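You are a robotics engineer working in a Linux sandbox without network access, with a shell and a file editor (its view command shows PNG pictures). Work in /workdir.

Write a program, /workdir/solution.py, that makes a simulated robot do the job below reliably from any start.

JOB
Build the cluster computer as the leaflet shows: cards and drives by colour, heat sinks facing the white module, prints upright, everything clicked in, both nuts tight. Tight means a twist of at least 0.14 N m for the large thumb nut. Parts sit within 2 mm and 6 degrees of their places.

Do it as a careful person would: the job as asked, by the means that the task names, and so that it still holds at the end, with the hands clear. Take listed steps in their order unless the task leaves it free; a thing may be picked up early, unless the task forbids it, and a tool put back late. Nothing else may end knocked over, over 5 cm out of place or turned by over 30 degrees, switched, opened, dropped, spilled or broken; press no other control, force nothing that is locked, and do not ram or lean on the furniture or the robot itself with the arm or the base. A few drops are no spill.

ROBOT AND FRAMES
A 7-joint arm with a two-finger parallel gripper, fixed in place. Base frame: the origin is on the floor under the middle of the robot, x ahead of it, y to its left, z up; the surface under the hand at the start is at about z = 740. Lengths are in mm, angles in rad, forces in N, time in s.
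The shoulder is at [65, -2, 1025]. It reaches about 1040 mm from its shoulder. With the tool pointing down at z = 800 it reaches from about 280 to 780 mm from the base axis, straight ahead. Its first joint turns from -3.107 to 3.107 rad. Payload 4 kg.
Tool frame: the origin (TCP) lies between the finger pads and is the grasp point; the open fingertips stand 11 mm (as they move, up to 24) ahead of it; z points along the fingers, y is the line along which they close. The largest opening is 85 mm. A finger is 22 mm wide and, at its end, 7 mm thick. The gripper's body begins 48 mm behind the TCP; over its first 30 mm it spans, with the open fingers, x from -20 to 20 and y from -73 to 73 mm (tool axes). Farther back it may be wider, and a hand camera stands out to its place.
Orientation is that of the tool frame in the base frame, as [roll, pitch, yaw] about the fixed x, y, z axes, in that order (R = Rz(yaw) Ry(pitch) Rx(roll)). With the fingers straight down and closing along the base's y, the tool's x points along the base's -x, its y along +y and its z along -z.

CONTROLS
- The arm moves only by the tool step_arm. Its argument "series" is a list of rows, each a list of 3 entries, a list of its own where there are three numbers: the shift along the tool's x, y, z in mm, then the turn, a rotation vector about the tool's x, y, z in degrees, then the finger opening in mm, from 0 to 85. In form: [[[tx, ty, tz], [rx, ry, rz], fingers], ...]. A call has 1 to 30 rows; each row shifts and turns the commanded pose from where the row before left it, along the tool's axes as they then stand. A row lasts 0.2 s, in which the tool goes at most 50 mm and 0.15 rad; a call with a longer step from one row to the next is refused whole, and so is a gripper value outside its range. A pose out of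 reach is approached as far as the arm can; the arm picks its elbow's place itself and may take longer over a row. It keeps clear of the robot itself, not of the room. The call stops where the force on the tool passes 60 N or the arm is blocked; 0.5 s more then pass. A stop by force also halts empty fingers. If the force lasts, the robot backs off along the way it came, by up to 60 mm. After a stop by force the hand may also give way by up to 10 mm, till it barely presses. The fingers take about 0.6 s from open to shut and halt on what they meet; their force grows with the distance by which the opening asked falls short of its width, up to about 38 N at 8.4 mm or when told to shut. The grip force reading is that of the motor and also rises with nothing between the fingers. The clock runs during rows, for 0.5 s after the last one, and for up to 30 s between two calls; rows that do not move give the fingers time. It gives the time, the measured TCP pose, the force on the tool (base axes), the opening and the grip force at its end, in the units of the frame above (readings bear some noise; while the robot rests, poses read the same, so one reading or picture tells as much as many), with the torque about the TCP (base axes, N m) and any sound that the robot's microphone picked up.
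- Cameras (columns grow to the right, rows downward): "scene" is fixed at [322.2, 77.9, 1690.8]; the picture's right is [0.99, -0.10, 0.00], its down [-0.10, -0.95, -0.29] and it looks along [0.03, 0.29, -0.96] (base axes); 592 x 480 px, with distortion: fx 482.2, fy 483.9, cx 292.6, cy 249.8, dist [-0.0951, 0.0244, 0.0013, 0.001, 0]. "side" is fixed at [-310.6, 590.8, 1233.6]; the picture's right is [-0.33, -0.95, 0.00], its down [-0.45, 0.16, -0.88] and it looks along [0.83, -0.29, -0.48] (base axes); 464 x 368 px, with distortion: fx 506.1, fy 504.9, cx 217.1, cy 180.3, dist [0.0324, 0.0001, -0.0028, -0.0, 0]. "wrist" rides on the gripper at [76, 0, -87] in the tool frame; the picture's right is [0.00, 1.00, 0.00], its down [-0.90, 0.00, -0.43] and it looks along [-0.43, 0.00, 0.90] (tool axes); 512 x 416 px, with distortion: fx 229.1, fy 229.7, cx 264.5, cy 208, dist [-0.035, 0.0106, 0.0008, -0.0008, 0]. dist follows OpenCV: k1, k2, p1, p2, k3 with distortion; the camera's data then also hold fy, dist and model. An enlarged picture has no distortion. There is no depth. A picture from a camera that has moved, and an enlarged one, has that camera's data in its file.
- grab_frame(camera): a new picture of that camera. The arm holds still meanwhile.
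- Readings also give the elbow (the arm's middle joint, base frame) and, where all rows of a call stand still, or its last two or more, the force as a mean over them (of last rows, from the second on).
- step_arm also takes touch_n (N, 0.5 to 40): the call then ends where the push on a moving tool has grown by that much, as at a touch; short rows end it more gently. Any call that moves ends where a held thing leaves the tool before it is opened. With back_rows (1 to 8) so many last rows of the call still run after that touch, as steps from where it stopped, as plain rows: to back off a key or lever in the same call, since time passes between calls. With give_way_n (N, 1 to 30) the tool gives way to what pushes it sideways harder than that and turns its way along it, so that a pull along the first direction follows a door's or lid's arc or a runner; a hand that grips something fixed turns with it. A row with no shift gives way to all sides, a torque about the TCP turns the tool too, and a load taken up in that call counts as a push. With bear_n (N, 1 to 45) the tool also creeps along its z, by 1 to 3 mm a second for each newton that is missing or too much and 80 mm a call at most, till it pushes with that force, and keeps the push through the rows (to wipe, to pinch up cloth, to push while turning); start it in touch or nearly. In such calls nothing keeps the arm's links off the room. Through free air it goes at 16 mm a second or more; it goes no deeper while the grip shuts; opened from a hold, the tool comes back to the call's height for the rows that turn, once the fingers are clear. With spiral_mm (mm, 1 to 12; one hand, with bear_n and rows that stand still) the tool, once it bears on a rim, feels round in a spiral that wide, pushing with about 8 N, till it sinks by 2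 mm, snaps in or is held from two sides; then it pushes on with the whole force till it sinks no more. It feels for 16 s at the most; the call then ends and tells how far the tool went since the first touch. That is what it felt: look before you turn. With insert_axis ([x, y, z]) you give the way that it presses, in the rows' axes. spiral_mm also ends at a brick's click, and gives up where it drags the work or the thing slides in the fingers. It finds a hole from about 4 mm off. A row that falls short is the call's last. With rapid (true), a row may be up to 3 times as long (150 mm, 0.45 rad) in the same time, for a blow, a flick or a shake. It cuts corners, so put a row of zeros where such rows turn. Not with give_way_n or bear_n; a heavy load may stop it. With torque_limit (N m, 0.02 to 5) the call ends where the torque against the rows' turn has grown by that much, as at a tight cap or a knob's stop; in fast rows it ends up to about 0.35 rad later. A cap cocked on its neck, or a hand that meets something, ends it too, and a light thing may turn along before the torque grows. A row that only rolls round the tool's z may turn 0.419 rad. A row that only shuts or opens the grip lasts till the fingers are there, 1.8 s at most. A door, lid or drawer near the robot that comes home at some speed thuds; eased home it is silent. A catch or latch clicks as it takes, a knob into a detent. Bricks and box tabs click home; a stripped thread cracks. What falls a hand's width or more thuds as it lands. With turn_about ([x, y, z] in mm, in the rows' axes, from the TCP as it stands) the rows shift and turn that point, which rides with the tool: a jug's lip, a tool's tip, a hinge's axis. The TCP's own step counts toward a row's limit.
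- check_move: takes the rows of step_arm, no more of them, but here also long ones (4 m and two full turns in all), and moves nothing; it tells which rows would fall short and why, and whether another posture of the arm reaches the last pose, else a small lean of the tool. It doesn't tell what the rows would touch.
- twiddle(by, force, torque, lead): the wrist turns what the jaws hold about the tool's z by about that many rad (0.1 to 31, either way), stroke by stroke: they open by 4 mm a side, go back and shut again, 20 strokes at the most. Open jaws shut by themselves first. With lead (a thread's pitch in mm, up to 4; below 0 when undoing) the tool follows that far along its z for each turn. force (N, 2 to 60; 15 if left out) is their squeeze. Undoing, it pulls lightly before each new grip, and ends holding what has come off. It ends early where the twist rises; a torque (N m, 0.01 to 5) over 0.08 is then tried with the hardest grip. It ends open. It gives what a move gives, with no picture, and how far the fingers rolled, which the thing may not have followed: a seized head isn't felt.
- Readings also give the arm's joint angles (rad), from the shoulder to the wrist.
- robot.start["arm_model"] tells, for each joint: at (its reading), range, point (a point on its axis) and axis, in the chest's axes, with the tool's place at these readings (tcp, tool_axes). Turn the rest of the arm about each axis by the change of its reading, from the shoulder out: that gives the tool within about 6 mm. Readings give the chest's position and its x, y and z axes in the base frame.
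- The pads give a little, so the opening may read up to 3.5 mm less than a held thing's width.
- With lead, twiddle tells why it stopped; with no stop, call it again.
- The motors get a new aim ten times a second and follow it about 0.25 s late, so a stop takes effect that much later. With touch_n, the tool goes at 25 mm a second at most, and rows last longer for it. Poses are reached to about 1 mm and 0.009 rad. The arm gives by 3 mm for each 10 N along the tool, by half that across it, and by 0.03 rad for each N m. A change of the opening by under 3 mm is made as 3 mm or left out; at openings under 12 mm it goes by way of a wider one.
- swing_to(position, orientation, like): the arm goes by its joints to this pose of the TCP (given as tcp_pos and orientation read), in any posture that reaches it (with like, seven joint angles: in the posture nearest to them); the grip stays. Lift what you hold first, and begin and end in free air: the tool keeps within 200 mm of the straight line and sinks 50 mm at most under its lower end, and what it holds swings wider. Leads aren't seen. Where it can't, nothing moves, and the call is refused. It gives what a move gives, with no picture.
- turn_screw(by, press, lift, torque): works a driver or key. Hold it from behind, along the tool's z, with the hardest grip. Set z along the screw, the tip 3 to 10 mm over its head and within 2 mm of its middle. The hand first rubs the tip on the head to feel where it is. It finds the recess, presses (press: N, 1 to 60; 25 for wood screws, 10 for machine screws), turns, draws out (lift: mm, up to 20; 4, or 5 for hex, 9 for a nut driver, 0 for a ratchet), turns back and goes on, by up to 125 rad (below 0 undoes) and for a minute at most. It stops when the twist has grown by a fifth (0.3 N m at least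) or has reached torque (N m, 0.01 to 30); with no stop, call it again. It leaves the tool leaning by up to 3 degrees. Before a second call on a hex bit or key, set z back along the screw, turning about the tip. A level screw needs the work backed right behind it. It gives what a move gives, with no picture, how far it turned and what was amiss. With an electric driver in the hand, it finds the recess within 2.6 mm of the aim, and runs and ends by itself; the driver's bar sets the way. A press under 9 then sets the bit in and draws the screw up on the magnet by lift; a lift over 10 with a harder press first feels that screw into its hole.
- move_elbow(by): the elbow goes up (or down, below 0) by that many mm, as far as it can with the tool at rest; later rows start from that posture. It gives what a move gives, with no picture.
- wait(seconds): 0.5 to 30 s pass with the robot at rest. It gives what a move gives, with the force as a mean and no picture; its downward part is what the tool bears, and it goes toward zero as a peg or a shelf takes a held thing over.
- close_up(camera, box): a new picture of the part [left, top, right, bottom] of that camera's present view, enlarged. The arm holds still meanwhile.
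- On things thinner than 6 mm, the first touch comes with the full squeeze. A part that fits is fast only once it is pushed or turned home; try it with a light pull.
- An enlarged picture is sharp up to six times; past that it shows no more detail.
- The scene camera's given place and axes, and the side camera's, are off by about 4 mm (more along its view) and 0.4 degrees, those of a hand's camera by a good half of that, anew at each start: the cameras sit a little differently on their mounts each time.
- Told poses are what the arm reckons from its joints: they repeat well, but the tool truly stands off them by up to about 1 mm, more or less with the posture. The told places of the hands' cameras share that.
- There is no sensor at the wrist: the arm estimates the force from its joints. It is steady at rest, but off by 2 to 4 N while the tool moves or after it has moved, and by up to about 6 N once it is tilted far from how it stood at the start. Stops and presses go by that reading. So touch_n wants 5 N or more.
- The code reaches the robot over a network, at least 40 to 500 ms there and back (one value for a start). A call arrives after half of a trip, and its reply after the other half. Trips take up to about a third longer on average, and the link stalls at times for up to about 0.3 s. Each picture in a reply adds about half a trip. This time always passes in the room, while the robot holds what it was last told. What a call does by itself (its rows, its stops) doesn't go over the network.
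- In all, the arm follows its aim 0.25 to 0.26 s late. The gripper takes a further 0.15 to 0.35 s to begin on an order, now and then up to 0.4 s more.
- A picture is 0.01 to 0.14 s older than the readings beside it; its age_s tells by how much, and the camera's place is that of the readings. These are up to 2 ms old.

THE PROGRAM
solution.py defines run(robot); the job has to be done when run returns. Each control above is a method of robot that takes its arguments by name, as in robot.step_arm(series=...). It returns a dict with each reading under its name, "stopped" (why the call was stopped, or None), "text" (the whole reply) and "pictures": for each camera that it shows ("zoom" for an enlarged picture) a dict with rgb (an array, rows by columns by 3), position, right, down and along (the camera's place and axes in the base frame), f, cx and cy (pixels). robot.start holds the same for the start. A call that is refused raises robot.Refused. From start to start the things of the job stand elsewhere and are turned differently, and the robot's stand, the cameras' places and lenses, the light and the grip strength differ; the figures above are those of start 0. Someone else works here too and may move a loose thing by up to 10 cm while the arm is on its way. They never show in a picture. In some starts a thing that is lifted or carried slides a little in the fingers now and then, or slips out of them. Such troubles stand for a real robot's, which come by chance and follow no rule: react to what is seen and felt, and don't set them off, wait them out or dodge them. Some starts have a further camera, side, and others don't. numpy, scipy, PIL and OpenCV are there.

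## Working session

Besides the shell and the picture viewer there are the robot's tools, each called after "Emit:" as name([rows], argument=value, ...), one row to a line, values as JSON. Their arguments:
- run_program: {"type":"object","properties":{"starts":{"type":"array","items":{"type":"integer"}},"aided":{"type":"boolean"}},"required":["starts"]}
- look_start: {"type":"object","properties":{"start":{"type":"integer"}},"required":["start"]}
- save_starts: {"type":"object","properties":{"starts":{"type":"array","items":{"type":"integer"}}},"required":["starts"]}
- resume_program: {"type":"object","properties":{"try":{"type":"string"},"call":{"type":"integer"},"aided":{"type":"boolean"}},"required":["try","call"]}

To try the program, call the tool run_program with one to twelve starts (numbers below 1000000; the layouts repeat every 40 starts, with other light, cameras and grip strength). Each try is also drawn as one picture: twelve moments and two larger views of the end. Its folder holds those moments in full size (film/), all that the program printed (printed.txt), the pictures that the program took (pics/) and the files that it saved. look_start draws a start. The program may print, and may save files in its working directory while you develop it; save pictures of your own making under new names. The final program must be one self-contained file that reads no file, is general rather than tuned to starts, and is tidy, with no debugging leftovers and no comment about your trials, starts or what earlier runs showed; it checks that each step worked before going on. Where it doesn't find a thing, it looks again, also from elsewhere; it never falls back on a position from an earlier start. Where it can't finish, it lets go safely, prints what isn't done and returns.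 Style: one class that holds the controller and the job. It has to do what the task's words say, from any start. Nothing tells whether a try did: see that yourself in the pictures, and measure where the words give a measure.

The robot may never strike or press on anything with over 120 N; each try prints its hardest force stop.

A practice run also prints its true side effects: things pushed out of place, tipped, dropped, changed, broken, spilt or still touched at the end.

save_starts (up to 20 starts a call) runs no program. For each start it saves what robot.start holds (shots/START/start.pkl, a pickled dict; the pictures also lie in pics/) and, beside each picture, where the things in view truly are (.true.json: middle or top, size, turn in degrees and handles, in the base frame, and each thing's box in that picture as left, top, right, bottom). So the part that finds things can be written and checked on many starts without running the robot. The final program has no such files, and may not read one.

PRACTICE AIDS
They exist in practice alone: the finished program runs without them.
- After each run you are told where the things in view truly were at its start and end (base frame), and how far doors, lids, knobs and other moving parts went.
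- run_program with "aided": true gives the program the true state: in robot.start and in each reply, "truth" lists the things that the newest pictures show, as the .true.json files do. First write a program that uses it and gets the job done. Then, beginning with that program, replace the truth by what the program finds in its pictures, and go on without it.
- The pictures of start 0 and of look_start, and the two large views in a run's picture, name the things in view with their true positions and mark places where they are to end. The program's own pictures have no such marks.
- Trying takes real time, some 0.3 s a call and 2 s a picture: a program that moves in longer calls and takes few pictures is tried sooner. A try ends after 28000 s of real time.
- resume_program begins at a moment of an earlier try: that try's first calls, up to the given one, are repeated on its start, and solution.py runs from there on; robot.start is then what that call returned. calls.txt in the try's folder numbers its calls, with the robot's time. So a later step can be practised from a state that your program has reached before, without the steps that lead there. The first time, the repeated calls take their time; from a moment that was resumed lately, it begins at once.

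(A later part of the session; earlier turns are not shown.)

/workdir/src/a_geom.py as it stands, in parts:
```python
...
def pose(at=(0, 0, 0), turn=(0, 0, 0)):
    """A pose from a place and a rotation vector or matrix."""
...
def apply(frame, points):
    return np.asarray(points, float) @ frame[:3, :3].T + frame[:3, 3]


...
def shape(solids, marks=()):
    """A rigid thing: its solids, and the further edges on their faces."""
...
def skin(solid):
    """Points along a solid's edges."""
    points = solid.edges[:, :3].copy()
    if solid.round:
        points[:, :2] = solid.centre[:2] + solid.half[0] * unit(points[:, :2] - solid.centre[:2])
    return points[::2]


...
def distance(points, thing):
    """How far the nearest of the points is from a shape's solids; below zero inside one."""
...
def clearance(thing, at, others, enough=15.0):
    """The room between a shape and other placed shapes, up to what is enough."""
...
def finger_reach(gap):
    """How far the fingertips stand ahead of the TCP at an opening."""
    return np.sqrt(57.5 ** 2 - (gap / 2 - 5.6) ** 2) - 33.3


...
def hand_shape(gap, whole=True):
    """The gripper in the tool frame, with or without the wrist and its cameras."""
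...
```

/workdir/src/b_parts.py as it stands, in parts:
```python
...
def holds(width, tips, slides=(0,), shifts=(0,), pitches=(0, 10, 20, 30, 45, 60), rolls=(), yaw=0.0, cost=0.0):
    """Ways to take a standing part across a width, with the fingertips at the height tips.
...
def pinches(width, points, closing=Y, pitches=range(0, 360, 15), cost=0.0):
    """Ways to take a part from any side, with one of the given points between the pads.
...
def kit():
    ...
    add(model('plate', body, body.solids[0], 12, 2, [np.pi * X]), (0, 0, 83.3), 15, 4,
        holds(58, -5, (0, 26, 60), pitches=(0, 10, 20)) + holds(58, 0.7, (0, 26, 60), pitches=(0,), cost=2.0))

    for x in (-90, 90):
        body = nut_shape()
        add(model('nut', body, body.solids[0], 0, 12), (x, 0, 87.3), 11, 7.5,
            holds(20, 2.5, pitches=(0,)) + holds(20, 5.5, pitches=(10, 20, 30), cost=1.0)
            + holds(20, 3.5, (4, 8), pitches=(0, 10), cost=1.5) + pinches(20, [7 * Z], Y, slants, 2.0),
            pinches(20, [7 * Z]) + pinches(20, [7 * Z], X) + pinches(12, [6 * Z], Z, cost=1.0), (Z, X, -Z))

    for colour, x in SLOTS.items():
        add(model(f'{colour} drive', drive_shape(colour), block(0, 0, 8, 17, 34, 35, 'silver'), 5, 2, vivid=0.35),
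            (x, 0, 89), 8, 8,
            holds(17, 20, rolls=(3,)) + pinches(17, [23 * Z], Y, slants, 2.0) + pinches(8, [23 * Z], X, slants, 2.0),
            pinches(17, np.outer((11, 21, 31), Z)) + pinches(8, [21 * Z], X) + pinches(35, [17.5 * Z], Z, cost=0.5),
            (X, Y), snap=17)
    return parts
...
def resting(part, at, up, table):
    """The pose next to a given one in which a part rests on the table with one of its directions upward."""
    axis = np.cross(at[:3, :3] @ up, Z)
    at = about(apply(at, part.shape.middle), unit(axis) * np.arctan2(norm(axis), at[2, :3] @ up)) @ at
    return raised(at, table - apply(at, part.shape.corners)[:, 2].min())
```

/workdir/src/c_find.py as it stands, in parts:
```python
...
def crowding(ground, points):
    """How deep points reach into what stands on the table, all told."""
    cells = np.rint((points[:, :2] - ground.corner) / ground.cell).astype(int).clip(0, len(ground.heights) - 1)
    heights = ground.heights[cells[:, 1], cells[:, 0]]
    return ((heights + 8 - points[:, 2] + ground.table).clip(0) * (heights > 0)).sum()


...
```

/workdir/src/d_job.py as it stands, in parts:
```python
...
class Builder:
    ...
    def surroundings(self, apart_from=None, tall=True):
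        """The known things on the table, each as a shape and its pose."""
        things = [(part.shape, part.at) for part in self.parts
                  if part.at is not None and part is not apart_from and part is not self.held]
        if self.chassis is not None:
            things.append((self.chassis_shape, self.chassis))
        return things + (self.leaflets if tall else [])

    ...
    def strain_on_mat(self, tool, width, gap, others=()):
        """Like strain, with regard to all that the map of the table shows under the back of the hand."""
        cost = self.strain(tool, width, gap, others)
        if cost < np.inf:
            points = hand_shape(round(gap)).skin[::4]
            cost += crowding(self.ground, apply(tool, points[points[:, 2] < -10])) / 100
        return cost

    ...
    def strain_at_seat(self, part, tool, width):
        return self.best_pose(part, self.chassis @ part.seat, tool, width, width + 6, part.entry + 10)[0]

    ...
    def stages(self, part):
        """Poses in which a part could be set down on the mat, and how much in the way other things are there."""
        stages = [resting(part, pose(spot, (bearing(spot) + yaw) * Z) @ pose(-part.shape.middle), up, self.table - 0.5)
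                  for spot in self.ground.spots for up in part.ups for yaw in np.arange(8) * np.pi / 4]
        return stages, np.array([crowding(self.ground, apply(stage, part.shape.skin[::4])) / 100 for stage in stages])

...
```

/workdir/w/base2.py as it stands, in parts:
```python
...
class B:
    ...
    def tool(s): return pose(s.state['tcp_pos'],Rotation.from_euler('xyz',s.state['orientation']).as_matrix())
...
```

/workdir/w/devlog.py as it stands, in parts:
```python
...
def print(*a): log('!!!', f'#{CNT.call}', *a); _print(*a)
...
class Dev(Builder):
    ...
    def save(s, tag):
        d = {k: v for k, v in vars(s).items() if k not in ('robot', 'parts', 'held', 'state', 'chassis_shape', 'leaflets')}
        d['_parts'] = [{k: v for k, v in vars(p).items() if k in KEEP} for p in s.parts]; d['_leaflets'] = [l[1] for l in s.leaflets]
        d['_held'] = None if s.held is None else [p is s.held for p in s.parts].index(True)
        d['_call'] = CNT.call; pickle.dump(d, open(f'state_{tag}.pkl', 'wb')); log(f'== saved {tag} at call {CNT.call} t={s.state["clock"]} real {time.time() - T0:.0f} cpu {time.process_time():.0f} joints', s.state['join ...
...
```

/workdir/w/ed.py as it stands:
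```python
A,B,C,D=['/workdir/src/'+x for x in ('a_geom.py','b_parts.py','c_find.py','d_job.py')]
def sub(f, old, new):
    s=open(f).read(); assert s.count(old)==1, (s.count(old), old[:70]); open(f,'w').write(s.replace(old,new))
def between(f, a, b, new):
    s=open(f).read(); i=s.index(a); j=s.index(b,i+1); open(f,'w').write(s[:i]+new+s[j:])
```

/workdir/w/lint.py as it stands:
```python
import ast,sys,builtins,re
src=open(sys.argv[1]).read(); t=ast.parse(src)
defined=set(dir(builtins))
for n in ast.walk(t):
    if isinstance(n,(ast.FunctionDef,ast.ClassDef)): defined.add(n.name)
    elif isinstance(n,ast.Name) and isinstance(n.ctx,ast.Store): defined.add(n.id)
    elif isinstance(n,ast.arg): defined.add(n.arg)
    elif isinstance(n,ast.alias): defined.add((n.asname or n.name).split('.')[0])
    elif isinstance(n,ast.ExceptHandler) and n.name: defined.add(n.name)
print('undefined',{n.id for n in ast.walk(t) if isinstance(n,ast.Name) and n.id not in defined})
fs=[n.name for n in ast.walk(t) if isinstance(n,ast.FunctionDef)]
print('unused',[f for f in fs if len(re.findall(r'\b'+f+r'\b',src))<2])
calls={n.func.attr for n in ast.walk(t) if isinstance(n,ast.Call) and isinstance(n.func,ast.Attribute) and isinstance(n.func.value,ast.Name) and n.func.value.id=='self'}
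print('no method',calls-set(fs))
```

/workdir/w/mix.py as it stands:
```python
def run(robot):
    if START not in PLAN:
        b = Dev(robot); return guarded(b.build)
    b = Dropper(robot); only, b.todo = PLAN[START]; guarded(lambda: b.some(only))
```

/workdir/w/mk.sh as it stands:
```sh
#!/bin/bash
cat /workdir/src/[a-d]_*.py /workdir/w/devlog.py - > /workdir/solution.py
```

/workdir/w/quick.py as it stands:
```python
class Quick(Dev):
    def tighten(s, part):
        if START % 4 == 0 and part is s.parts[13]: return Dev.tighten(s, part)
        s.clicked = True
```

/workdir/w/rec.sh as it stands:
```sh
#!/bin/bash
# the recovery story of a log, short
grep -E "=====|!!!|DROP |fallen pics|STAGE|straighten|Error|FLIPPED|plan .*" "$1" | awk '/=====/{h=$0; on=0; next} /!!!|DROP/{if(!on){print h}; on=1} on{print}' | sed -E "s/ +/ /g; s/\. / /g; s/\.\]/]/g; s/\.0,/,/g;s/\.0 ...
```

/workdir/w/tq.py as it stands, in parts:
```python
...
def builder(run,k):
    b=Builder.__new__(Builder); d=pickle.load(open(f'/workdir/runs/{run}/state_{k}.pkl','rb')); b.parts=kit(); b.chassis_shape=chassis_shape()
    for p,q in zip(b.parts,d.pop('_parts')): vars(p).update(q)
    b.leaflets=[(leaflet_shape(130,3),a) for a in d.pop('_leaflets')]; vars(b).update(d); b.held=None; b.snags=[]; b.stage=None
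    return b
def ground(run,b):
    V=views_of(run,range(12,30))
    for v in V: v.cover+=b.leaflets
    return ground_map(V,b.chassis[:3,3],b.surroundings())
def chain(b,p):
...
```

```bash
cd /workdir/w && export OMP_NUM_THREADS=1; (timeout 560 python tq.py '[13,14]' 030_start422 030_start424 030_start425 > o1.txt 2>&1 & timeout 560 python tq.py '[13,14]' 030_start426 030_start427 030_start429 > o2.txt 2>&1; wait); cat o1.txt o2.txt; ../w/rec.sh ../runs/030_start429/log.txt | tail -22
```

```text
422 13 nut [1. 0. 0.] 20@0(0.0)>0 20@30(0.0)>seat60(2.6) 61s
422 14 nut [1. 0. 0.] 12@30(0.2)>30 20@30(0.0)>seat60(2.7) 60s
424 13 nut [0. 0. 1.] 20@10(64.2)>seat10(0.9) 3s
424 14 nut [1. 0. 0.] 20@0(0.0)>0 20@30(0.0)>seat60(2.6) 48s
425 13 nut [0. 0. 1.] 20@0(0.0)>seat0(0.7) 0s
425 14 nut [0. 0. 1.] 20@0(0.0)>seat0(0.7) 0s
426 13 nut [1. 0. 0.] 20@0(0.0)>0 20@60(0.1)>seat30(1.9) 51s
426 14 nut [1. 0. 0.] 20@0(0.0)>0 20@60(0.0)>seat30(1.9) 53s
427 13 nut [0. 0. 1.] 20@0(144.0)>seat0(0.7) 0s
427 14 nut [1. 0. 0.] 20@0(0.1)>0 20@30(0.0)>seat60(2.6) 48s
429 13 nut [0. 0. 1.] 20@0(179.3)>seat0(0.7) 0s
  537-541 0.34 (0.34/0.65) [489 35 845] up [0.45 0.03 0.89] TRUE []
!!! #541 nut: the hand has no room to take it
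  545-552 0.65 (0.60/0.72) [507 138 745] up [-0 0 1] TRUE []
  554-558 0.61 (0.56/0.67) [506 133 745] up [0 0 1] TRUE []
  560-564 0.43 (0.43/0.76) [580 344 744] up [-0.15 -0.13 0.98] TRUE []
  567-571 0.47 (0.47/0.85) [463 41 851] up [ 0.81 -0.01 0.58] TRUE []
  574-578 0.37 (0.37/0.62) [489 35 845] up [0.51 0.02 0.86] TRUE []
!!! #578 nut: the hand has no room to take it
  582-589 0.65 (0.60/0.73) [508 138 745] up [-0 -0 1] TRUE []
  591-595 0.61 (0.56/0.63) [505 133 745] up [ 0 -0 1] TRUE []
  598-602 0.45 (0.57/0.67) [463 41 851] up [ 0.64 -0.01 0.76] TRUE []
  604-608 0.42 (0.39/0.87) [580 344 745] up [-0 -0 1] TRUE []
  611-615 0.33 (0.33/0.60) [492 35 843] up [ 0.06 -0.05 1 ] TRUE []
!!! #615 nut: the hand has no room to take it
  619-626 0.63 (0.58/0.74) [507 138 745] up [0 0 1] TRUE []
  628-632 0.59 (0.59/0.70) [507 135 748] up [0.47 0.08 0.88] TRUE []
  634-638 0.45 (0.41/0.83) [580 343 745] up [0 0 1] TRUE []
  641-645 0.46 (0.52/0.74) [463 42 852] up [ 0.74 -0.04 0.67] TRUE []
  648-652 0.34 (0.34/0.66) [490 35 846] up [0.63 0.04 0.78] TRUE []
!!! #652 nut: the hand has no room to take it
!!! #654 Stopping: the nut could not be built in.
!!! #655 Not built in: nut, nut, blue drive, green drive, yellow drive, red drive.
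```

```bash
cd /workdir/w && python - <<'EOF'
from ed import *
sub(B, "pinches(20, [7 * Z]) + pinches(20, [7 * Z], X) + pinches(12, [6 * Z], Z, cost=1.0)", "pinches(20, [3 * Z, 9 * Z]) + pinches(20, [7 * Z], X, cost=0.2) + pinches(12, [6 * Z], Z, cost=1.0)")
EOF
cat > tq3.py <<'EOF'
exec(open('/workdir/w/tq.py').read().split("if __name__")[0])
rng=np.random.default_rng(2)
for a in sys.argv[1:]:
    run,k,u=a.split(':'); k=int(k)
    b=builder(run,k); p=b.parts[k]; home=p.at; p.at=None; b.ground=ground(run,b); p.upset=True
    for _ in range(200):
        at=resting(p,pose(home[:3,3]+np.r_[rng.normal(0,35,2),0],rng.uniform(0,6.28)*Z),p.ups[int(u)],b.table)
        if clearance(p.shape,at,b.surroundings())>1 and crowding(b.ground,apply(at,p.shape.skin[::4]))<1: break
    p.at=at; t0=time.time(); print(a,*chain(b,p),f'{time.time()-t0:.0f}s',flush=True)
EOF
export OMP_NUM_THREADS=1; (timeout 560 python tq3.py 030_start422:13:1 030_start424:14:2 030_start425:13:1 > o1.txt 2>&1 & timeout 560 python tq3.py 030_start426:13:1 030_start427:14:2 030_start429:13:1 > o2.txt 2>&1; wait); cat o1.txt o2.txt
```

```text
030_start422:13:1 12@0(0.1)>0 20@30(0.0)>seat60(2.6) 62s
030_start424:14:2 20@0(0.0)>seat0(0.7) 0s
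030_start425:13:1 20@30(0.0)>seat60(2.6) 30s
030_start426:13:1 20@0(0.0)>0 20@60(0.1)>seat30(1.9) 61s
030_start427:14:2 20@0(16.3)>seat0(0.7) 0s
030_start429:13:1 20@30(0.0)>seat60(2.6) 27s
```

```bash
cd /workdir/w && cat > tq4.py <<'EOF'
exec(open('/workdir/w/tq.py').read().split("if __name__")[0])
b=builder('030_start425',13); p=b.parts[13]; p.at=None; b.ground=ground('030_start425',b); p.upset=True
S,cr=b.stages(p); print(cr.round(1), b.ground.spots)
for h in p.spare:
    fits=distance(apply(inv(h.tool), p.shape.skin), hand_shape(h.width + 1))
    up=min(b.strain_on_mat(s@h.tool,h.width,h.gap) for s in S[:8]); rim=min(b.strain_on_mat(s@h.tool,h.width,h.gap) for s in S[8:16])
    if up+rim<np.inf: print(h.width,apply(h.tool,finger_reach(h.width)*Z).round(1),h.tool[:3,2].round(2),f'cost {h.cost} fits {fits:.1f} up {up:.1f} rim {rim:.1f}')
for h in p.holds[:40:4]: print(h.cost, b.strain_at_seat(p,h.tool,h.width))
EOF
OMP_NUM_THREADS=1 python tq4.py
```

```text
[0. 0. 0. 0. 0. 0. 0. 0. 0. 0. 0. 0. 0. 0. 0. 0. 0. 0. 0. 0. 0. 0. 0. 0. 0. 0. 0. 0. 0. 0. 0. 0. 0. 0. 0. 0. 0. 0. 0. 0. 0. 0. 0. 0. 0. 0. 0. 0. 0. 0. 0. 0. 0.
 0. 0. 0. 0. 0. 0. 0. 0. 0. 0. 0. 0. 0. 0. 0. 0. 0. 0. 0.] [array([477.12, 263.49, 739.93]), array([ 53.12, 523.49, 739.93]), array([161.12, 503.49, 739.93])]
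20 [-2.1 -0.   6.9] [-0.71 -0.   -0.71] cost 0.5 fits 0.5 up 2.2 rim 1.6
20 [-2.1  0.   6.9] [-0.71  0.   -0.71] cost 0.5 fits 0.5 up 1.6 rim 2.2
0.0 0.6920227075881997
1.3333333333333333 0.8505210366674483
2.0 1.8948643308618793
1.6666666666666665 1.3782780580278526
2.033333333333333 1.100521036667454
1.9333333333333333 1.1005210366674465
1.7 0.5670227075881997
2.033333333333333 1.1005210366674536
1.9333333333333333 1.1005210366674456
1.7 0.5670227075881997
```

```bash
cd /workdir && python - <<'EOF'
import re
s=open('w/devlog.py').read()
s=s.replace("if k not in ('robot', 'parts', 'held', 'state', 'chassis_shape', 'leaflets')}","if k not in ('robot', 'parts', 'held', 'state', 'chassis_shape', 'leaflets', 'mapped_for')}")
open('w/devlog.py','w').write(s)
EOF
(cat w/quick.py w/drop2.py w/mix.py; echo 'PLAN = {s: ([0, 3, 5, 10, 11, 12, 13, 14], [0, 13, 14, (3, 5)[k % 2]]) for k, s in enumerate((2001, 2003, 2004, 2006, 2008, 2011, 2012, 2016, 2023, 2028, 2033, 2036))}') | w/mk.sh; python w/lint.py solution.py | head; cp -r src w/src_v9
```

```text
undefined set()
unused ['__getattr__', 'carry_on']
no method set()
```

Emit:
run_program(starts=[2001,2003,2004,2006,2008,2011,2012,2016,2023,2028,2033,2036], aided=true)

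```text
start 2001: the program ran to its end; ended at 1002 s after 396 calls; force stops 0; side effects: none; picture: runs/031_start2001/film.png
truly, at the start (base frame, mm): cluster chassis middle [390.0, 345.0, 789.0], turned -45.0 degrees; cream card guide middle [319.0, 594.0, 760.0], turned -53.0 degrees; cream card guide middle [404.0, 536.0, 760.0], turned 22.0 degrees; cooling fan middle [640.0, 343.0, 765.0], turned -69.0 degrees; silver pillar middle [447.0, 490.0, 785.0], turned -20.0 degrees; silver pillar middle [488.0, 474.0, 785.0], turned -20.0 degrees; black top plate middle [346.0, 163.0, 754.0], turned -51.0 degrees; green backplane middle [176.0, 350.0, 758.0], turned -25.0 degrees; orange power module middle [524.0, 174.0, 754.0], turned 120.0 degrees; white network module middle [476.0, 202.0, 754.0], turned 135.0 degrees; red compute card middle [225.0, 466.0, 782.0], turned -49.0 degrees; red flash drive middle [556.0, 268.0, 763.0], turned -56.0 degrees; yellow compute card middle [185.0, 511.0, 782.0], turned -49.0 degrees; yellow flash drive middle [592.0, 214.0, 763.0], turned -56.0 degrees; green compute card middle [244.0, 443.0, 782.0], turned -49.0 degrees; green flash drive middle [539.0, 294.0, 763.0], turned -56.0 degrees
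truly, at the end (base frame, mm): cluster chassis middle [390.0, 345.0, 789.0], turned -45.0 degrees; cream card guide middle [408.0, 363.0, 769.0], turned -45.0 degrees; cream card guide middle [404.0, 536.0, 760.0], turned 22.0 degrees; cooling fan middle [423.0, 378.0, 774.0], turned -45.0 degrees; silver pillar middle [447.0, 275.0, 786.0], turned -34.0 degrees; silver pillar middle [320.0, 401.0, 786.0], turned -5.0 degrees; black top plate middle [383.0, 338.0, 825.0], turned -45.0 degrees; green backplane middle [383.0, 338.0, 761.0], turned -45.0 degrees; orange power module middle [524.0, 174.0, 754.0], turned 120.0 degrees; white network module middle [476.0, 202.0, 754.0], turned 135.0 degrees; red compute card middle [225.0, 466.0, 782.0], turned -49.0 degrees; red flash drive middle [556.0, 268.0, 763.0], turned -56.0 degrees; yellow compute card middle [185.0, 511.0, 782.0], turned -49.0 degrees; yellow flash drive middle [592.0, 214.0, 763.0], turned -56.0 degrees; green compute card middle [245.0, 443.0, 782.0], turned -49.0 degrees; green flash drive middle [539.0, 294.0, 763.0], turned -56.0 degrees
backplane: DROPPED
guide: DROPPED
nut: DROPPED
nut: it stands too high
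nut: it stands too high
nut: it stands too high
nut: DROPPED
nut: the hand has no room to take it
nut: the hand has no room to take it
nut: the hand has no room to take it
nut: the hand has no room to take it
nut: the hand has no room to take it
nut: the hand has no room to take it
GAVE UP the nut could not be built in

start 2003: the program ran to its end; ended at 955 s after 416 calls; force stops 0; side effects: none; picture: runs/031_start2003/film.png
truly, at the start (base frame, mm): cluster chassis middle [387.0, 490.0, 789.0], turned -38.0 degrees; cream card guide middle [264.0, 687.0, 760.0], turned -45.0 degrees; cream card guide middle [302.0, 740.0, 760.0], turned 109.0 degrees; cooling fan middle [439.0, 226.0, 765.0], turned 99.0 degrees; silver pillar middle [364.0, 681.0, 785.0], turned -51.0 degrees; silver pillar middle [391.0, 647.0, 785.0], turned -51.0 degrees; black top plate middle [335.0, 351.0, 754.0], turned -37.0 degrees; green backplane middle [147.0, 566.0, 754.0], turned 138.0 degrees; orange power module middle [505.0, 382.0, 754.0], turned -66.0 degrees; white network module middle [486.0, 305.0, 754.0], turned -110.0 degrees; red compute card middle [256.0, 604.0, 782.0], turned -43.0 degrees; red flash drive middle [600.0, 444.0, 763.0], turned -61.0 degrees; yellow compute card middle [212.0, 645.0, 782.0], turned -43.0 degrees; yellow flash drive middle [631.0, 388.0, 763.0], turned -61.0 degrees; green compute card middle [277.0, 583.0, 782.0], turned -43.0 degrees; green flash drive middle [584.0, 472.0, 763.0], turned -61.0 degrees
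truly, at the end (base frame, mm): cluster chassis middle [387.0, 490.0, 789.0], turned -39.0 degrees; cream card guide middle [403.0, 509.0, 769.0], turned -39.0 degrees; cream card guide middle [302.0, 740.0, 760.0], turned 109.0 degrees; cooling fan middle [416.0, 526.0, 774.0], turned -118.0 degrees; silver pillar middle [311.0, 538.0, 786.0], turned -60.0 degrees; silver pillar middle [450.0, 426.0, 786.0], turned -61.0 degrees; black top plate middle [381.0, 481.0, 825.0], turned -39.0 degrees; green backplane middle [381.0, 482.0, 761.0], turned -39.0 degrees; orange power module middle [505.0, 382.0, 754.0], turned -66.0 degrees; white network module middle [486.0, 305.0, 754.0], turned -110.0 degrees; red compute card middle [256.0, 604.0, 782.0], turned -43.0 degrees; red flash drive middle [600.0, 444.0, 763.0], turned -61.0 degrees; yellow compute card middle [212.0, 645.0, 782.0], turned -43.0 degrees; yellow flash drive middle [631.0, 388.0, 763.0], turned -61.0 degrees; green compute card middle [277.0, 583.0, 782.0], turned -43.0 degrees; green flash drive middle [584.0, 472.0, 763.0], turned -61.0 degrees
backplane: DROPPED
backplane: it slipped out of the fingers
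fan: DROPPED
nut: DROPPED
nut: it stands too high
nut: it stands too high
nut: it stands too high
nut: it stands too high
nut: it stands too high
nut: DROPPED
nut: it stands too high
nut: it stands too high
nut: it stands too high
nut: it did not stay in its seat

start 2004: the program ran to its end; ended at 1204 s after 440 calls; force stops 0; side effects: none; picture: runs/031_start2004/film.png
truly, at the start (base frame, mm): cluster chassis middle [386.0, 415.0, 789.0], turned -47.0 degrees; cream card guide middle [259.0, 584.0, 760.0], turned -41.0 degrees; cream card guide middle [304.0, 674.0, 760.0], turned -106.0 degrees; cooling fan middle [629.0, 400.0, 765.0], turned -156.0 degrees; silver pillar middle [432.0, 595.0, 785.0], turned -74.0 degrees; silver pillar middle [445.0, 553.0, 785.0], turned -74.0 degrees; black top plate middle [420.0, 225.0, 754.0], turned -44.0 degrees; green backplane middle [200.0, 380.0, 758.0], turned 155.0 degrees; orange power module middle [475.0, 282.0, 754.0], turned -24.0 degrees; white network module middle [557.0, 256.0, 754.0], turned -15.0 degrees; red compute card middle [231.0, 515.0, 782.0], turned -44.0 degrees; red flash drive middle [576.0, 343.0, 763.0], turned -53.0 degrees; yellow compute card middle [188.0, 556.0, 782.0], turned -44.0 degrees; yellow flash drive middle [615.0, 292.0, 763.0], turned -53.0 degrees; green compute card middle [253.0, 494.0, 782.0], turned -44.0 degrees; green flash drive middle [557.0, 369.0, 763.0], turned -53.0 degrees
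truly, at the end (base frame, mm): cluster chassis middle [386.0, 415.0, 789.0], turned -47.0 degrees; cream card guide middle [259.0, 584.0, 760.0], turned -41.0 degrees; cream card guide middle [406.0, 433.0, 769.0], turned 133.0 degrees; cooling fan middle [420.0, 446.0, 774.0], turned -47.0 degrees; silver pillar middle [317.0, 474.0, 786.0], turned -61.0 degrees; silver pillar middle [440.0, 342.0, 786.0], turned -90.0 degrees; black top plate middle [379.0, 409.0, 825.0], turned -47.0 degrees; green backplane middle [379.0, 408.0, 761.0], turned -47.0 degrees; orange power module middle [475.0, 282.0, 754.0], turned -24.0 degrees; white network module middle [557.0, 256.0, 754.0], turned -15.0 degrees; red compute card middle [231.0, 515.0, 782.0], turned -44.0 degrees; red flash drive middle [576.0, 343.0, 763.0], turned -53.0 degrees; yellow compute card middle [188.0, 556.0, 782.0], turned -44.0 degrees; yellow flash drive middle [615.0, 292.0, 763.0], turned -53.0 degrees; green compute card middle [253.0, 494.0, 782.0], turned -44.0 degrees; green flash drive middle [557.0, 369.0, 763.0], turned -53.0 degrees
backplane: DROPPED
guide: DROPPED
guide: it does not lie as it seemed to
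nut: DROPPED
nut: the hand has no room to take it
nut: the hand has no room to take it
nut: the hand has no room to take it
nut: the hand has no room to take it
nut: the hand has no room to take it
nut: the hand has no room to take it
GAVE UP the nut could not be built in
nut: it stands too high
nut: it stands too high
nut: it stands too high
nut: it stands too high
nut: it stands too high
nut: it stands too high
GAVE UP the nut could not be built in

start 2006: the program ran to its end; ended at 1356 s after 478 calls; force stops 0; side effects: none; picture: runs/031_start2006/film.png
truly, at the start (base frame, mm): cluster chassis middle [269.0, 439.0, 789.0], turned -46.0 degrees; cream card guide middle [183.0, 644.0, 760.0], turned -54.0 degrees; cream card guide middle [231.0, 696.0, 760.0], turned 140.0 degrees; cooling fan middle [504.0, 456.0, 765.0], turned -114.0 degrees; silver pillar middle [304.0, 614.0, 785.0], turned -77.0 degrees; silver pillar middle [314.0, 572.0, 785.0], turned -77.0 degrees; black top plate middle [271.0, 231.0, 754.0], turned -40.0 degrees; green backplane middle [93.0, 428.0, 758.0], turned 128.0 degrees; orange power module middle [362.0, 260.0, 754.0], turned -21.0 degrees; white network module middle [421.0, 246.0, 754.0], turned -148.0 degrees; red compute card middle [127.0, 557.0, 782.0], turned -38.0 degrees; red flash drive middle [436.0, 346.0, 763.0], turned -38.0 degrees; yellow compute card middle [80.0, 594.0, 782.0], turned -38.0 degrees; yellow flash drive middle [487.0, 307.0, 763.0], turned -38.0 degrees; green compute card middle [151.0, 539.0, 782.0], turned -38.0 degrees; green flash drive middle [411.0, 366.0, 763.0], turned -38.0 degrees
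truly, at the end (base frame, mm): cluster chassis middle [269.0, 439.0, 789.0], turned -46.0 degrees; cream card guide middle [287.0, 457.0, 769.0], turned -46.0 degrees; cream card guide middle [231.0, 696.0, 760.0], turned 140.0 degrees; cooling fan middle [302.0, 471.0, 774.0], turned 9.0 degrees; silver pillar middle [325.0, 368.0, 786.0], turned -92.0 degrees; silver pillar middle [199.0, 496.0, 786.0], turned -63.0 degrees; black top plate middle [262.0, 432.0, 825.0], turned -46.0 degrees; green backplane middle [262.0, 432.0, 761.0], turned -46.0 degrees; orange power module middle [362.0, 260.0, 754.0], turned -21.0 degrees; white network module middle [421.0, 246.0, 754.0], turned -148.0 degrees; red compute card middle [127.0, 557.0, 782.0], turned -38.0 degrees; red flash drive middle [436.0, 346.0, 763.0], turned -38.0 degrees; yellow compute card middle [80.0, 594.0, 782.0], turned -38.0 degrees; yellow flash drive middle [487.0, 307.0, 763.0], turned -38.0 degrees; green compute card middle [151.0, 539.0, 782.0], turned -38.0 degrees; green flash drive middle [411.0, 366.0, 763.0], turned -38.0 degrees
backplane: DROPPED
fan: DROPPED
nut: DROPPED
nut: the hand has no room to take it
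nut: the hand has no room to take it
nut: the hand has no room to take it
nut: the hand has no room to take it
nut: the hand has no room to take it
nut: the hand has no room to take it
GAVE UP the nut could not be built in
nut: DROPPED
nut: the hand has no room to take it
nut: the hand has no room to take it
nut: the hand has no room to take it
nut: it stands too high
nut: it stands too high
nut: it stands too high
nut: it stands too high
nut: it stands too high
nut: it stands too high
GAVE UP the nut could not be built in

start 2008: the program ran to its end; ended at 928 s after 347 calls; force stops 0; side effects: none; picture: runs/031_start2008/film.png
truly, at the start (base frame, mm): cluster chassis middle [390.0, 345.0, 789.0], turned -45.0 degrees; cream card guide middle [286.0, 548.0, 760.0], turned -33.0 degrees; cream card guide middle [431.0, 547.0, 760.0], turned -48.0 degrees; cooling fan middle [598.0, 334.0, 765.0], turned -28.0 degrees; silver pillar middle [382.0, 534.0, 785.0], turned -41.0 degrees; silver pillar middle [415.0, 505.0, 785.0], turned -41.0 degrees; black top plate middle [381.0, 138.0, 754.0], turned -41.0 degrees; green backplane middle [213.0, 319.0, 758.0], turned 144.0 degrees; orange power module middle [470.0, 208.0, 754.0], turned -21.0 degrees; white network module middle [501.0, 163.0, 754.0], turned -52.0 degrees; red compute card middle [244.0, 472.0, 782.0], turned -40.0 degrees; red flash drive middle [542.0, 236.0, 763.0], turned -45.0 degrees; yellow compute card middle [198.0, 511.0, 782.0], turned -40.0 degrees; yellow flash drive middle [587.0, 191.0, 763.0], turned -45.0 degrees; green compute card middle [267.0, 453.0, 782.0], turned -40.0 degrees; green flash drive middle [519.0, 259.0, 763.0], turned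 -45.0 degrees
truly, at the end (base frame, mm): cluster chassis middle [390.0, 345.0, 789.0], turned -45.0 degrees; cream card guide middle [286.0, 548.0, 760.0], turned -33.0 degrees; cream card guide middle [409.0, 364.0, 769.0], turned 135.0 degrees; cooling fan middle [423.0, 377.0, 774.0], turned -45.0 degrees; silver pillar middle [447.0, 274.0, 786.0], turned -56.0 degrees; silver pillar middle [318.0, 401.0, 786.0], turned -35.0 degrees; black top plate middle [384.0, 338.0, 825.0], turned -45.0 degrees; green backplane middle [383.0, 338.0, 761.0], turned -45.0 degrees; orange power module middle [470.0, 208.0, 754.0], turned -21.0 degrees; white network module middle [501.0, 163.0, 754.0], turned -52.0 degrees; red compute card middle [244.0, 472.0, 782.0], turned -40.0 degrees; red flash drive middle [542.0, 236.0, 763.0], turned -45.0 degrees; yellow compute card middle [198.0, 511.0, 782.0], turned -40.0 degrees; yellow flash drive middle [587.0, 191.0, 763.0], turned -45.0 degrees; green compute card middle [267.0, 453.0, 782.0], turned -40.0 degrees; green flash drive middle [519.0, 259.0, 763.0], turned -45.0 degrees
backplane: DROPPED
guide: DROPPED
nut: DROPPED
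nut: it stands too high
nut: it stands too high
nut: it stands too high
nut: it stands too high
nut: it stands too high

start 2011: the program ran to its end; ended at 758 s after 397 calls; force stops 0; side effects: none; picture: runs/031_start2011/film.png
truly, at the start (base frame, mm): cluster chassis middle [294.0, 461.0, 789.0], turned -49.0 degrees; cream card guide middle [199.0, 636.0, 760.0], turned 117.0 degrees; cream card guide middle [264.0, 681.0, 760.0], turned -58.0 degrees; cooling fan middle [495.0, 410.0, 765.0], turned 54.0 degrees; silver pillar middle [349.0, 637.0, 785.0], turned -75.0 degrees; silver pillar middle [360.0, 595.0, 785.0], turned -75.0 degrees; black top plate middle [266.0, 246.0, 754.0], turned -33.0 degrees; green backplane middle [60.0, 408.0, 752.0], turned -47.0 degrees; orange power module middle [386.0, 307.0, 754.0], turned -49.0 degrees; white network module middle [401.0, 248.0, 754.0], turned 35.0 degrees; red compute card middle [123.0, 578.0, 782.0], turned -50.0 degrees; red flash drive middle [441.0, 348.0, 763.0], turned -43.0 degrees; yellow compute card middle [84.0, 624.0, 782.0], turned -50.0 degrees; yellow flash drive middle [488.0, 304.0, 763.0], turned -43.0 degrees; green compute card middle [142.0, 555.0, 782.0], turned -50.0 degrees; green flash drive middle [418.0, 370.0, 763.0], turned -43.0 degrees
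truly, at the end (base frame, mm): cluster chassis middle [294.0, 461.0, 789.0], turned -49.0 degrees; cream card guide middle [313.0, 478.0, 769.0], turned -48.0 degrees; cream card guide middle [264.0, 681.0, 760.0], turned -58.0 degrees; cooling fan middle [329.0, 492.0, 774.0], turned -130.0 degrees; silver pillar middle [346.0, 387.0, 786.0], turned -98.0 degrees; silver pillar middle [227.0, 522.0, 786.0], turned -69.0 degrees; black top plate middle [287.0, 455.0, 825.0], turned -49.0 degrees; green backplane middle [286.0, 455.0, 761.0], turned -49.0 degrees; orange power module middle [386.0, 307.0, 754.0], turned -49.0 degrees; white network module middle [401.0, 248.0, 754.0], turned 35.0 degrees; red compute card middle [123.0, 578.0, 782.0], turned -50.0 degrees; red flash drive middle [441.0, 347.0, 763.0], turned -43.0 degrees; yellow compute card middle [84.0, 624.0, 782.0], turned -50.0 degrees; yellow flash drive middle [488.0, 304.0, 763.0], turned -43.0 degrees; green compute card middle [142.0, 555.0, 782.0], turned -50.0 degrees; green flash drive middle [418.0, 369.0, 763.0], turned -43.0 degrees
backplane: DROPPED
fan: DROPPED
nut: DROPPED
nut: it stands too high
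nut: it stands too high
nut: it stands too high
nut: it stands too high
nut: it stands too high
nut: DROPPED
nut: it stands too high
nut: it stands too high
nut: it stands too high
nut: it stands too high

start 2012: the program ran to its end; ended at 1045 s after 390 calls; force stops 0; side effects: none; picture: runs/031_start2012/film.png
truly, at the start (base frame, mm): cluster chassis middle [341.0, 443.0, 789.0], turned -52.0 degrees; cream card guide middle [243.0, 673.0, 760.0], turned -53.0 degrees; cream card guide middle [140.0, 388.0, 760.0], turned -56.0 degrees; cooling fan middle [535.0, 239.0, 765.0], turned -12.0 degrees; silver pillar middle [387.0, 597.0, 785.0], turned -59.0 degrees; silver pillar middle [409.0, 559.0, 785.0], turned -59.0 degrees; black top plate middle [345.0, 233.0, 754.0], turned -55.0 degrees; green backplane middle [164.0, 451.0, 758.0], turned -45.0 degrees; orange power module middle [490.0, 451.0, 754.0], turned -39.0 degrees; white network module middle [417.0, 277.0, 754.0], turned 125.0 degrees; red compute card middle [203.0, 601.0, 782.0], turned -37.0 degrees; red flash drive middle [524.0, 373.0, 763.0], turned -36.0 degrees; yellow compute card middle [155.0, 637.0, 782.0], turned -37.0 degrees; yellow flash drive middle [576.0, 335.0, 763.0], turned -36.0 degrees; green compute card middle [227.0, 583.0, 782.0], turned -37.0 degrees; green flash drive middle [498.0, 391.0, 763.0], turned -36.0 degrees
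truly, at the end (base frame, mm): cluster chassis middle [341.0, 443.0, 789.0], turned -52.0 degrees; cream card guide middle [243.0, 673.0, 760.0], turned -53.0 degrees; cream card guide middle [361.0, 458.0, 769.0], turned -52.0 degrees; cooling fan middle [377.0, 471.0, 774.0], turned -52.0 degrees; silver pillar middle [388.0, 366.0, 786.0], turned -82.0 degrees; silver pillar middle [278.0, 508.0, 786.0], turned -51.0 degrees; black top plate middle [333.0, 437.0, 825.0], turned -52.0 degrees; green backplane middle [333.0, 437.0, 761.0], turned -52.0 degrees; orange power module middle [490.0, 451.0, 754.0], turned -39.0 degrees; white network module middle [417.0, 277.0, 754.0], turned 125.0 degrees; red compute card middle [203.0, 601.0, 782.0], turned -37.0 degrees; red flash drive middle [524.0, 373.0, 763.0], turned -36.0 degrees; yellow compute card middle [155.0, 637.0, 782.0], turned -37.0 degrees; yellow flash drive middle [576.0, 335.0, 763.0], turned -36.0 degrees; green compute card middle [227.0, 583.0, 782.0], turned -37.0 degrees; green flash drive middle [498.0, 391.0, 763.0], turned -36.0 degrees
backplane: DROPPED
guide: DROPPED
plate: it slipped out of the fingers
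nut: DROPPED
nut: the hand has no room to take it
nut: the hand has no room to take it
nut: the hand has no room to take it
nut: the hand has no room to take it
nut: the hand has no room to take it
nut: the hand has no room to take it
GAVE UP the nut could not be built in
nut: it stands too high
nut: it stands too high
nut: it stands too high
nut: it stands too high
nut: it stands too high
nut: it stands too high
GAVE UP the nut could not be built in

start 2016: the program ran to its end; ended at 1050 s after 414 calls; force stops 0; side effects: none; picture: runs/031_start2016/film.png
truly, at the start (base frame, mm): cluster chassis middle [354.0, 364.0, 789.0], turned -43.0 degrees; cream card guide middle [151.0, 588.0, 760.0], turned -132.0 degrees; cream card guide middle [250.0, 547.0, 760.0], turned 140.0 degrees; cooling fan middle [535.0, 349.0, 765.0], turned -39.0 degrees; silver pillar middle [340.0, 521.0, 785.0], turned -28.0 degrees; silver pillar middle [379.0, 501.0, 785.0], turned -28.0 degrees; black top plate middle [343.0, 182.0, 754.0], turned -50.0 degrees; green backplane middle [165.0, 327.0, 758.0], turned -42.0 degrees; orange power module middle [423.0, 227.0, 754.0], turned 122.0 degrees; white network module middle [473.0, 170.0, 754.0], turned 119.0 degrees; red compute card middle [196.0, 478.0, 782.0], turned -63.0 degrees; red flash drive middle [506.0, 275.0, 763.0], turned -30.0 degrees; yellow compute card middle [169.0, 532.0, 782.0], turned -63.0 degrees; yellow flash drive middle [562.0, 244.0, 763.0], turned -30.0 degrees; green compute card middle [209.0, 452.0, 782.0], turned -63.0 degrees; green flash drive middle [478.0, 291.0, 763.0], turned -30.0 degrees
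truly, at the end (base frame, mm): cluster chassis middle [353.0, 363.0, 789.0], turned -42.0 degrees; cream card guide middle [151.0, 588.0, 760.0], turned -132.0 degrees; cream card guide middle [371.0, 382.0, 769.0], turned -42.0 degrees; cooling fan middle [384.0, 397.0, 774.0], turned 57.0 degrees; silver pillar middle [413.0, 295.0, 786.0], turned -37.0 degrees; silver pillar middle [280.0, 416.0, 786.0], turned -10.0 degrees; black top plate middle [347.0, 355.0, 825.0], turned -42.0 degrees; green backplane middle [347.0, 356.0, 761.0], turned -42.0 degrees; orange power module middle [423.0, 227.0, 754.0], turned 122.0 degrees; white network module middle [473.0, 170.0, 754.0], turned 119.0 degrees; red compute card middle [196.0, 478.0, 782.0], turned -63.0 degrees; red flash drive middle [506.0, 275.0, 763.0], turned -30.0 degrees; yellow compute card middle [169.0, 532.0, 782.0], turned -63.0 degrees; yellow flash drive middle [562.0, 244.0, 763.0], turned -30.0 degrees; green compute card middle [209.0, 452.0, 782.0], turned -63.0 degrees; green flash drive middle [478.0, 291.0, 763.0], turned -30.0 degrees
backplane: DROPPED
fan: DROPPED
nut: it is not where it was seen
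nut: DROPPED
nut: the hand has no room to take it
nut: the fingers met something beside it
nut: it stands too high

start 2023: the program ran to its end; ended at 907 s after 373 calls; force stops 0; side effects: none; picture: runs/031_start2023/film.png
truly, at the start (base frame, mm): cluster chassis middle [328.0, 507.0, 789.0], turned -39.0 degrees; cream card guide middle [190.0, 694.0, 760.0], turned -42.0 degrees; cream card guide middle [243.0, 738.0, 760.0], turned -44.0 degrees; cooling fan middle [531.0, 447.0, 765.0], turned -26.0 degrees; silver pillar middle [355.0, 644.0, 785.0], turned -50.0 degrees; silver pillar middle [384.0, 610.0, 785.0], turned -50.0 degrees; black top plate middle [283.0, 314.0, 754.0], turned -41.0 degrees; green backplane middle [117.0, 472.0, 758.0], turned -54.0 degrees; orange power module middle [403.0, 310.0, 754.0], turned 6.0 degrees; white network module middle [425.0, 230.0, 754.0], turned 17.0 degrees; red compute card middle [148.0, 606.0, 782.0], turned -36.0 degrees; red flash drive middle [479.0, 391.0, 763.0], turned -61.0 degrees; yellow compute card middle [99.0, 642.0, 782.0], turned -36.0 degrees; yellow flash drive middle [510.0, 335.0, 763.0], turned -61.0 degrees; green compute card middle [172.0, 589.0, 782.0], turned -36.0 degrees; green flash drive middle [463.0, 419.0, 763.0], turned -61.0 degrees
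truly, at the end (base frame, mm): cluster chassis middle [328.0, 507.0, 789.0], turned -39.0 degrees; cream card guide middle [190.0, 694.0, 760.0], turned -42.0 degrees; cream card guide middle [344.0, 526.0, 769.0], turned -39.0 degrees; cooling fan middle [357.0, 543.0, 774.0], turned -39.0 degrees; silver pillar middle [251.0, 557.0, 786.0], turned -60.0 degrees; silver pillar middle [390.0, 442.0, 786.0], turned -58.0 degrees; black top plate middle [321.0, 500.0, 825.0], turned -39.0 degrees; green backplane middle [321.0, 499.0, 761.0], turned -39.0 degrees; orange power module middle [403.0, 310.0, 754.0], turned 6.0 degrees; white network module middle [425.0, 230.0, 754.0], turned 17.0 degrees; red compute card middle [148.0, 606.0, 782.0], turned -36.0 degrees; red flash drive middle [479.0, 391.0, 763.0], turned -61.0 degrees; yellow compute card middle [99.0, 642.0, 782.0], turned -36.0 degrees; yellow flash drive middle [510.0, 335.0, 763.0], turned -61.0 degrees; green compute card middle [172.0, 589.0, 782.0], turned -36.0 degrees; green flash drive middle [463.0, 419.0, 763.0], turned -61.0 degrees
backplane: DROPPED
guide: DROPPED
nut: DROPPED
nut: the hand has no room to take it
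nut: the hand has no room to take it
nut: the hand has no room to take it
nut: the hand has no room to take it
nut: the hand has no room to take it
nut: the hand has no room to take it
GAVE UP the nut could not be built in
nut: it stands too high
nut: it stands too high
nut: it stands too high
nut: it stands too high
nut: it stands too high
nut: it stands too high
GAVE UP the nut could not be built in

start 2028: the program ran to its end; ended at 882 s after 387 calls; force stops 0; side effects: none; picture: runs/031_start2028/film.png
truly, at the start (base frame, mm): cluster chassis middle [244.0, 495.0, 789.0], turned 145.0 degrees; cream card guide middle [155.0, 673.0, 760.0], turned -40.0 degrees; cream card guide middle [196.0, 729.0, 760.0], turned 98.0 degrees; cooling fan middle [488.0, 424.0, 765.0], turned 171.0 degrees; silver pillar middle [299.0, 645.0, 785.0], turned -34.0 degrees; silver pillar middle [335.0, 621.0, 785.0], turned -34.0 degrees; black top plate middle [196.0, 363.0, 754.0], turned -43.0 degrees; green backplane middle [-16.0, 537.0, 755.0], turned -19.0 degrees; orange power module middle [322.0, 353.0, 754.0], turned 55.0 degrees; white network module middle [308.0, 217.0, 754.0], turned 175.0 degrees; red compute card middle [88.0, 629.0, 782.0], turned -57.0 degrees; red flash drive middle [382.0, 384.0, 763.0], turned -46.0 degrees; yellow compute card middle [55.0, 679.0, 782.0], turned -57.0 degrees; yellow flash drive middle [426.0, 338.0, 763.0], turned -46.0 degrees; green compute card middle [105.0, 604.0, 782.0], turned -57.0 degrees; green flash drive middle [360.0, 407.0, 763.0], turned -46.0 degrees
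truly, at the end (base frame, mm): cluster chassis middle [244.0, 493.0, 789.0], turned 144.0 degrees; cream card guide middle [155.0, 673.0, 760.0], turned -40.0 degrees; cream card guide middle [229.0, 472.0, 769.0], turned 144.0 degrees; cooling fan middle [217.0, 455.0, 774.0], turned 144.0 degrees; silver pillar middle [323.0, 448.0, 786.0], turned -40.0 degrees; silver pillar middle [177.0, 554.0, 786.0], turned -10.0 degrees; black top plate middle [251.0, 500.0, 825.0], turned -36.0 degrees; green backplane middle [250.0, 501.0, 761.0], turned 144.0 degrees; orange power module middle [322.0, 353.0, 754.0], turned 55.0 degrees; white network module middle [308.0, 217.0, 754.0], turned 175.0 degrees; red compute card middle [88.0, 629.0, 782.0], turned -57.0 degrees; red flash drive middle [382.0, 384.0, 763.0], turned -46.0 degrees; yellow compute card middle [55.0, 679.0, 782.0], turned -57.0 degrees; yellow flash drive middle [426.0, 338.0, 763.0], turned -46.0 degrees; green compute card middle [105.0, 604.0, 782.0], turned -57.0 degrees; green flash drive middle [360.0, 407.0, 763.0], turned -46.0 degrees
backplane: DROPPED
fan: DROPPED
nut: DROPPED
nut: DROPPED
nut: it stands too high
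nut: it stands too high
nut: it stands too high
nut: it stands too high
nut: it stands too high
nut: it stands too high
GAVE UP the nut could not be built in

start 2033: the program ran to its end; ended at 989 s after 418 calls; force stops 0; side effects: none; picture: runs/031_start2033/film.png
truly, at the start (base frame, mm): cluster chassis middle [365.0, 439.0, 789.0], turned -45.0 degrees; cream card guide middle [472.0, 615.0, 760.0], turned 133.0 degrees; cream card guide middle [254.0, 668.0, 760.0], turned 137.0 degrees; cooling fan middle [602.0, 402.0, 765.0], turned 110.0 degrees; silver pillar middle [387.0, 609.0, 785.0], turned -64.0 degrees; silver pillar middle [406.0, 569.0, 785.0], turned -64.0 degrees; black top plate middle [322.0, 259.0, 754.0], turned -49.0 degrees; green backplane middle [100.0, 506.0, 755.0], turned 133.0 degrees; orange power module middle [426.0, 259.0, 754.0], turned -34.0 degrees; white network module middle [473.0, 304.0, 754.0], turned -156.0 degrees; red compute card middle [195.0, 555.0, 782.0], turned -67.0 degrees; red flash drive middle [529.0, 368.0, 763.0], turned -45.0 degrees; yellow compute card middle [172.0, 610.0, 782.0], turned -67.0 degrees; yellow flash drive middle [575.0, 323.0, 763.0], turned -45.0 degrees; green compute card middle [207.0, 527.0, 782.0], turned -67.0 degrees; green flash drive middle [507.0, 391.0, 763.0], turned -45.0 degrees
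truly, at the end (base frame, mm): cluster chassis middle [364.0, 437.0, 789.0], turned -45.0 degrees; cream card guide middle [472.0, 615.0, 760.0], turned 133.0 degrees; cream card guide middle [381.0, 455.0, 769.0], turned -45.0 degrees; cooling fan middle [396.0, 470.0, 774.0], turned 135.0 degrees; silver pillar middle [293.0, 494.0, 786.0], turned -39.0 degrees; silver pillar middle [420.0, 366.0, 786.0], turned -77.0 degrees; black top plate middle [357.0, 430.0, 825.0], turned -45.0 degrees; green backplane middle [357.0, 430.0, 761.0], turned -45.0 degrees; orange power module middle [426.0, 259.0, 754.0], turned -34.0 degrees; white network module middle [473.0, 304.0, 754.0], turned -156.0 degrees; red compute card middle [195.0, 555.0, 782.0], turned -67.0 degrees; red flash drive middle [529.0, 368.0, 763.0], turned -45.0 degrees; yellow compute card middle [172.0, 610.0, 782.0], turned -67.0 degrees; yellow flash drive middle [575.0, 323.0, 763.0], turned -45.0 degrees; green compute card middle [207.0, 527.0, 782.0], turned -67.0 degrees; green flash drive middle [507.0, 391.0, 763.0], turned -45.0 degrees
backplane: DROPPED
guide: DROPPED
guide: it does not lie as it seemed to
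guide: it does not lie as it seemed to
nut: DROPPED
nut: it slipped out of the fingers
nut: it stands too high
nut: it stands too high
nut: it stands too high
nut: it stands too high
nut: it stands too high
nut: it stands too high

start 2036: the program ran to its end; ended at 989 s after 440 calls; force stops 0; side effects: none; picture: runs/031_start2036/film.png
truly, at the start (base frame, mm): cluster chassis middle [464.0, 61.0, 789.0], turned -86.0 degrees; cream card guide middle [537.0, 283.0, 760.0], turned 103.0 degrees; cream card guide middle [692.0, 311.0, 760.0], turned 12.0 degrees; cooling fan middle [648.0, -157.0, 765.0], turned -78.0 degrees; silver pillar middle [595.0, 135.0, 785.0], turned -96.0 degrees; silver pillar middle [590.0, 92.0, 785.0], turned -96.0 degrees; black top plate middle [322.0, -51.0, 754.0], turned -94.0 degrees; green backplane middle [339.0, 193.0, 758.0], turned -91.0 degrees; orange power module middle [444.0, -106.0, 754.0], turned -40.0 degrees; white network module middle [353.0, -190.0, 754.0], turned -42.0 degrees; red compute card middle [438.0, 278.0, 782.0], turned -81.0 degrees; red flash drive middle [564.0, -118.0, 763.0], turned -90.0 degrees; yellow compute card middle [429.0, 337.0, 782.0], turned -81.0 degrees; yellow flash drive middle [564.0, -182.0, 763.0], turned -90.0 degrees; green compute card middle [443.0, 248.0, 782.0], turned -81.0 degrees; green flash drive middle [564.0, -86.0, 763.0], turned -90.0 degrees
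truly, at the end (base frame, mm): cluster chassis middle [463.0, 61.0, 789.0], turned -86.0 degrees; cream card guide middle [488.0, 63.0, 769.0], turned -86.0 degrees; cream card guide middle [692.0, 311.0, 760.0], turned 12.0 degrees; cooling fan middle [509.0, 64.0, 774.0], turned -86.0 degrees; silver pillar middle [447.0, 150.0, 786.0], turned -92.0 degrees; silver pillar middle [461.0, -29.0, 786.0], turned -123.0 degrees; black top plate middle [453.0, 60.0, 825.0], turned -85.0 degrees; green backplane middle [453.0, 60.0, 761.0], turned -86.0 degrees; orange power module middle [444.0, -106.0, 754.0], turned -40.0 degrees; white network module middle [353.0, -190.0, 754.0], turned -42.0 degrees; red compute card middle [438.0, 278.0, 782.0], turned -81.0 degrees; red flash drive middle [564.0, -118.0, 763.0], turned -90.0 degrees; yellow compute card middle [429.0, 337.0, 782.0], turned -81.0 degrees; yellow flash drive middle [564.0, -182.0, 763.0], turned -90.0 degrees; green compute card middle [443.0, 248.0, 782.0], turned -81.0 degrees; green flash drive middle [564.0, -86.0, 763.0], turned -90.0 degrees
backplane: DROPPED
fan: DROPPED
nut: DROPPED
nut: DROPPED
nut: it stands too high
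nut: it stands too high
nut: it stands too high
nut: it stands too high
nut: it stands too high
nut: it stands too high
GAVE UP the nut could not be built in
```

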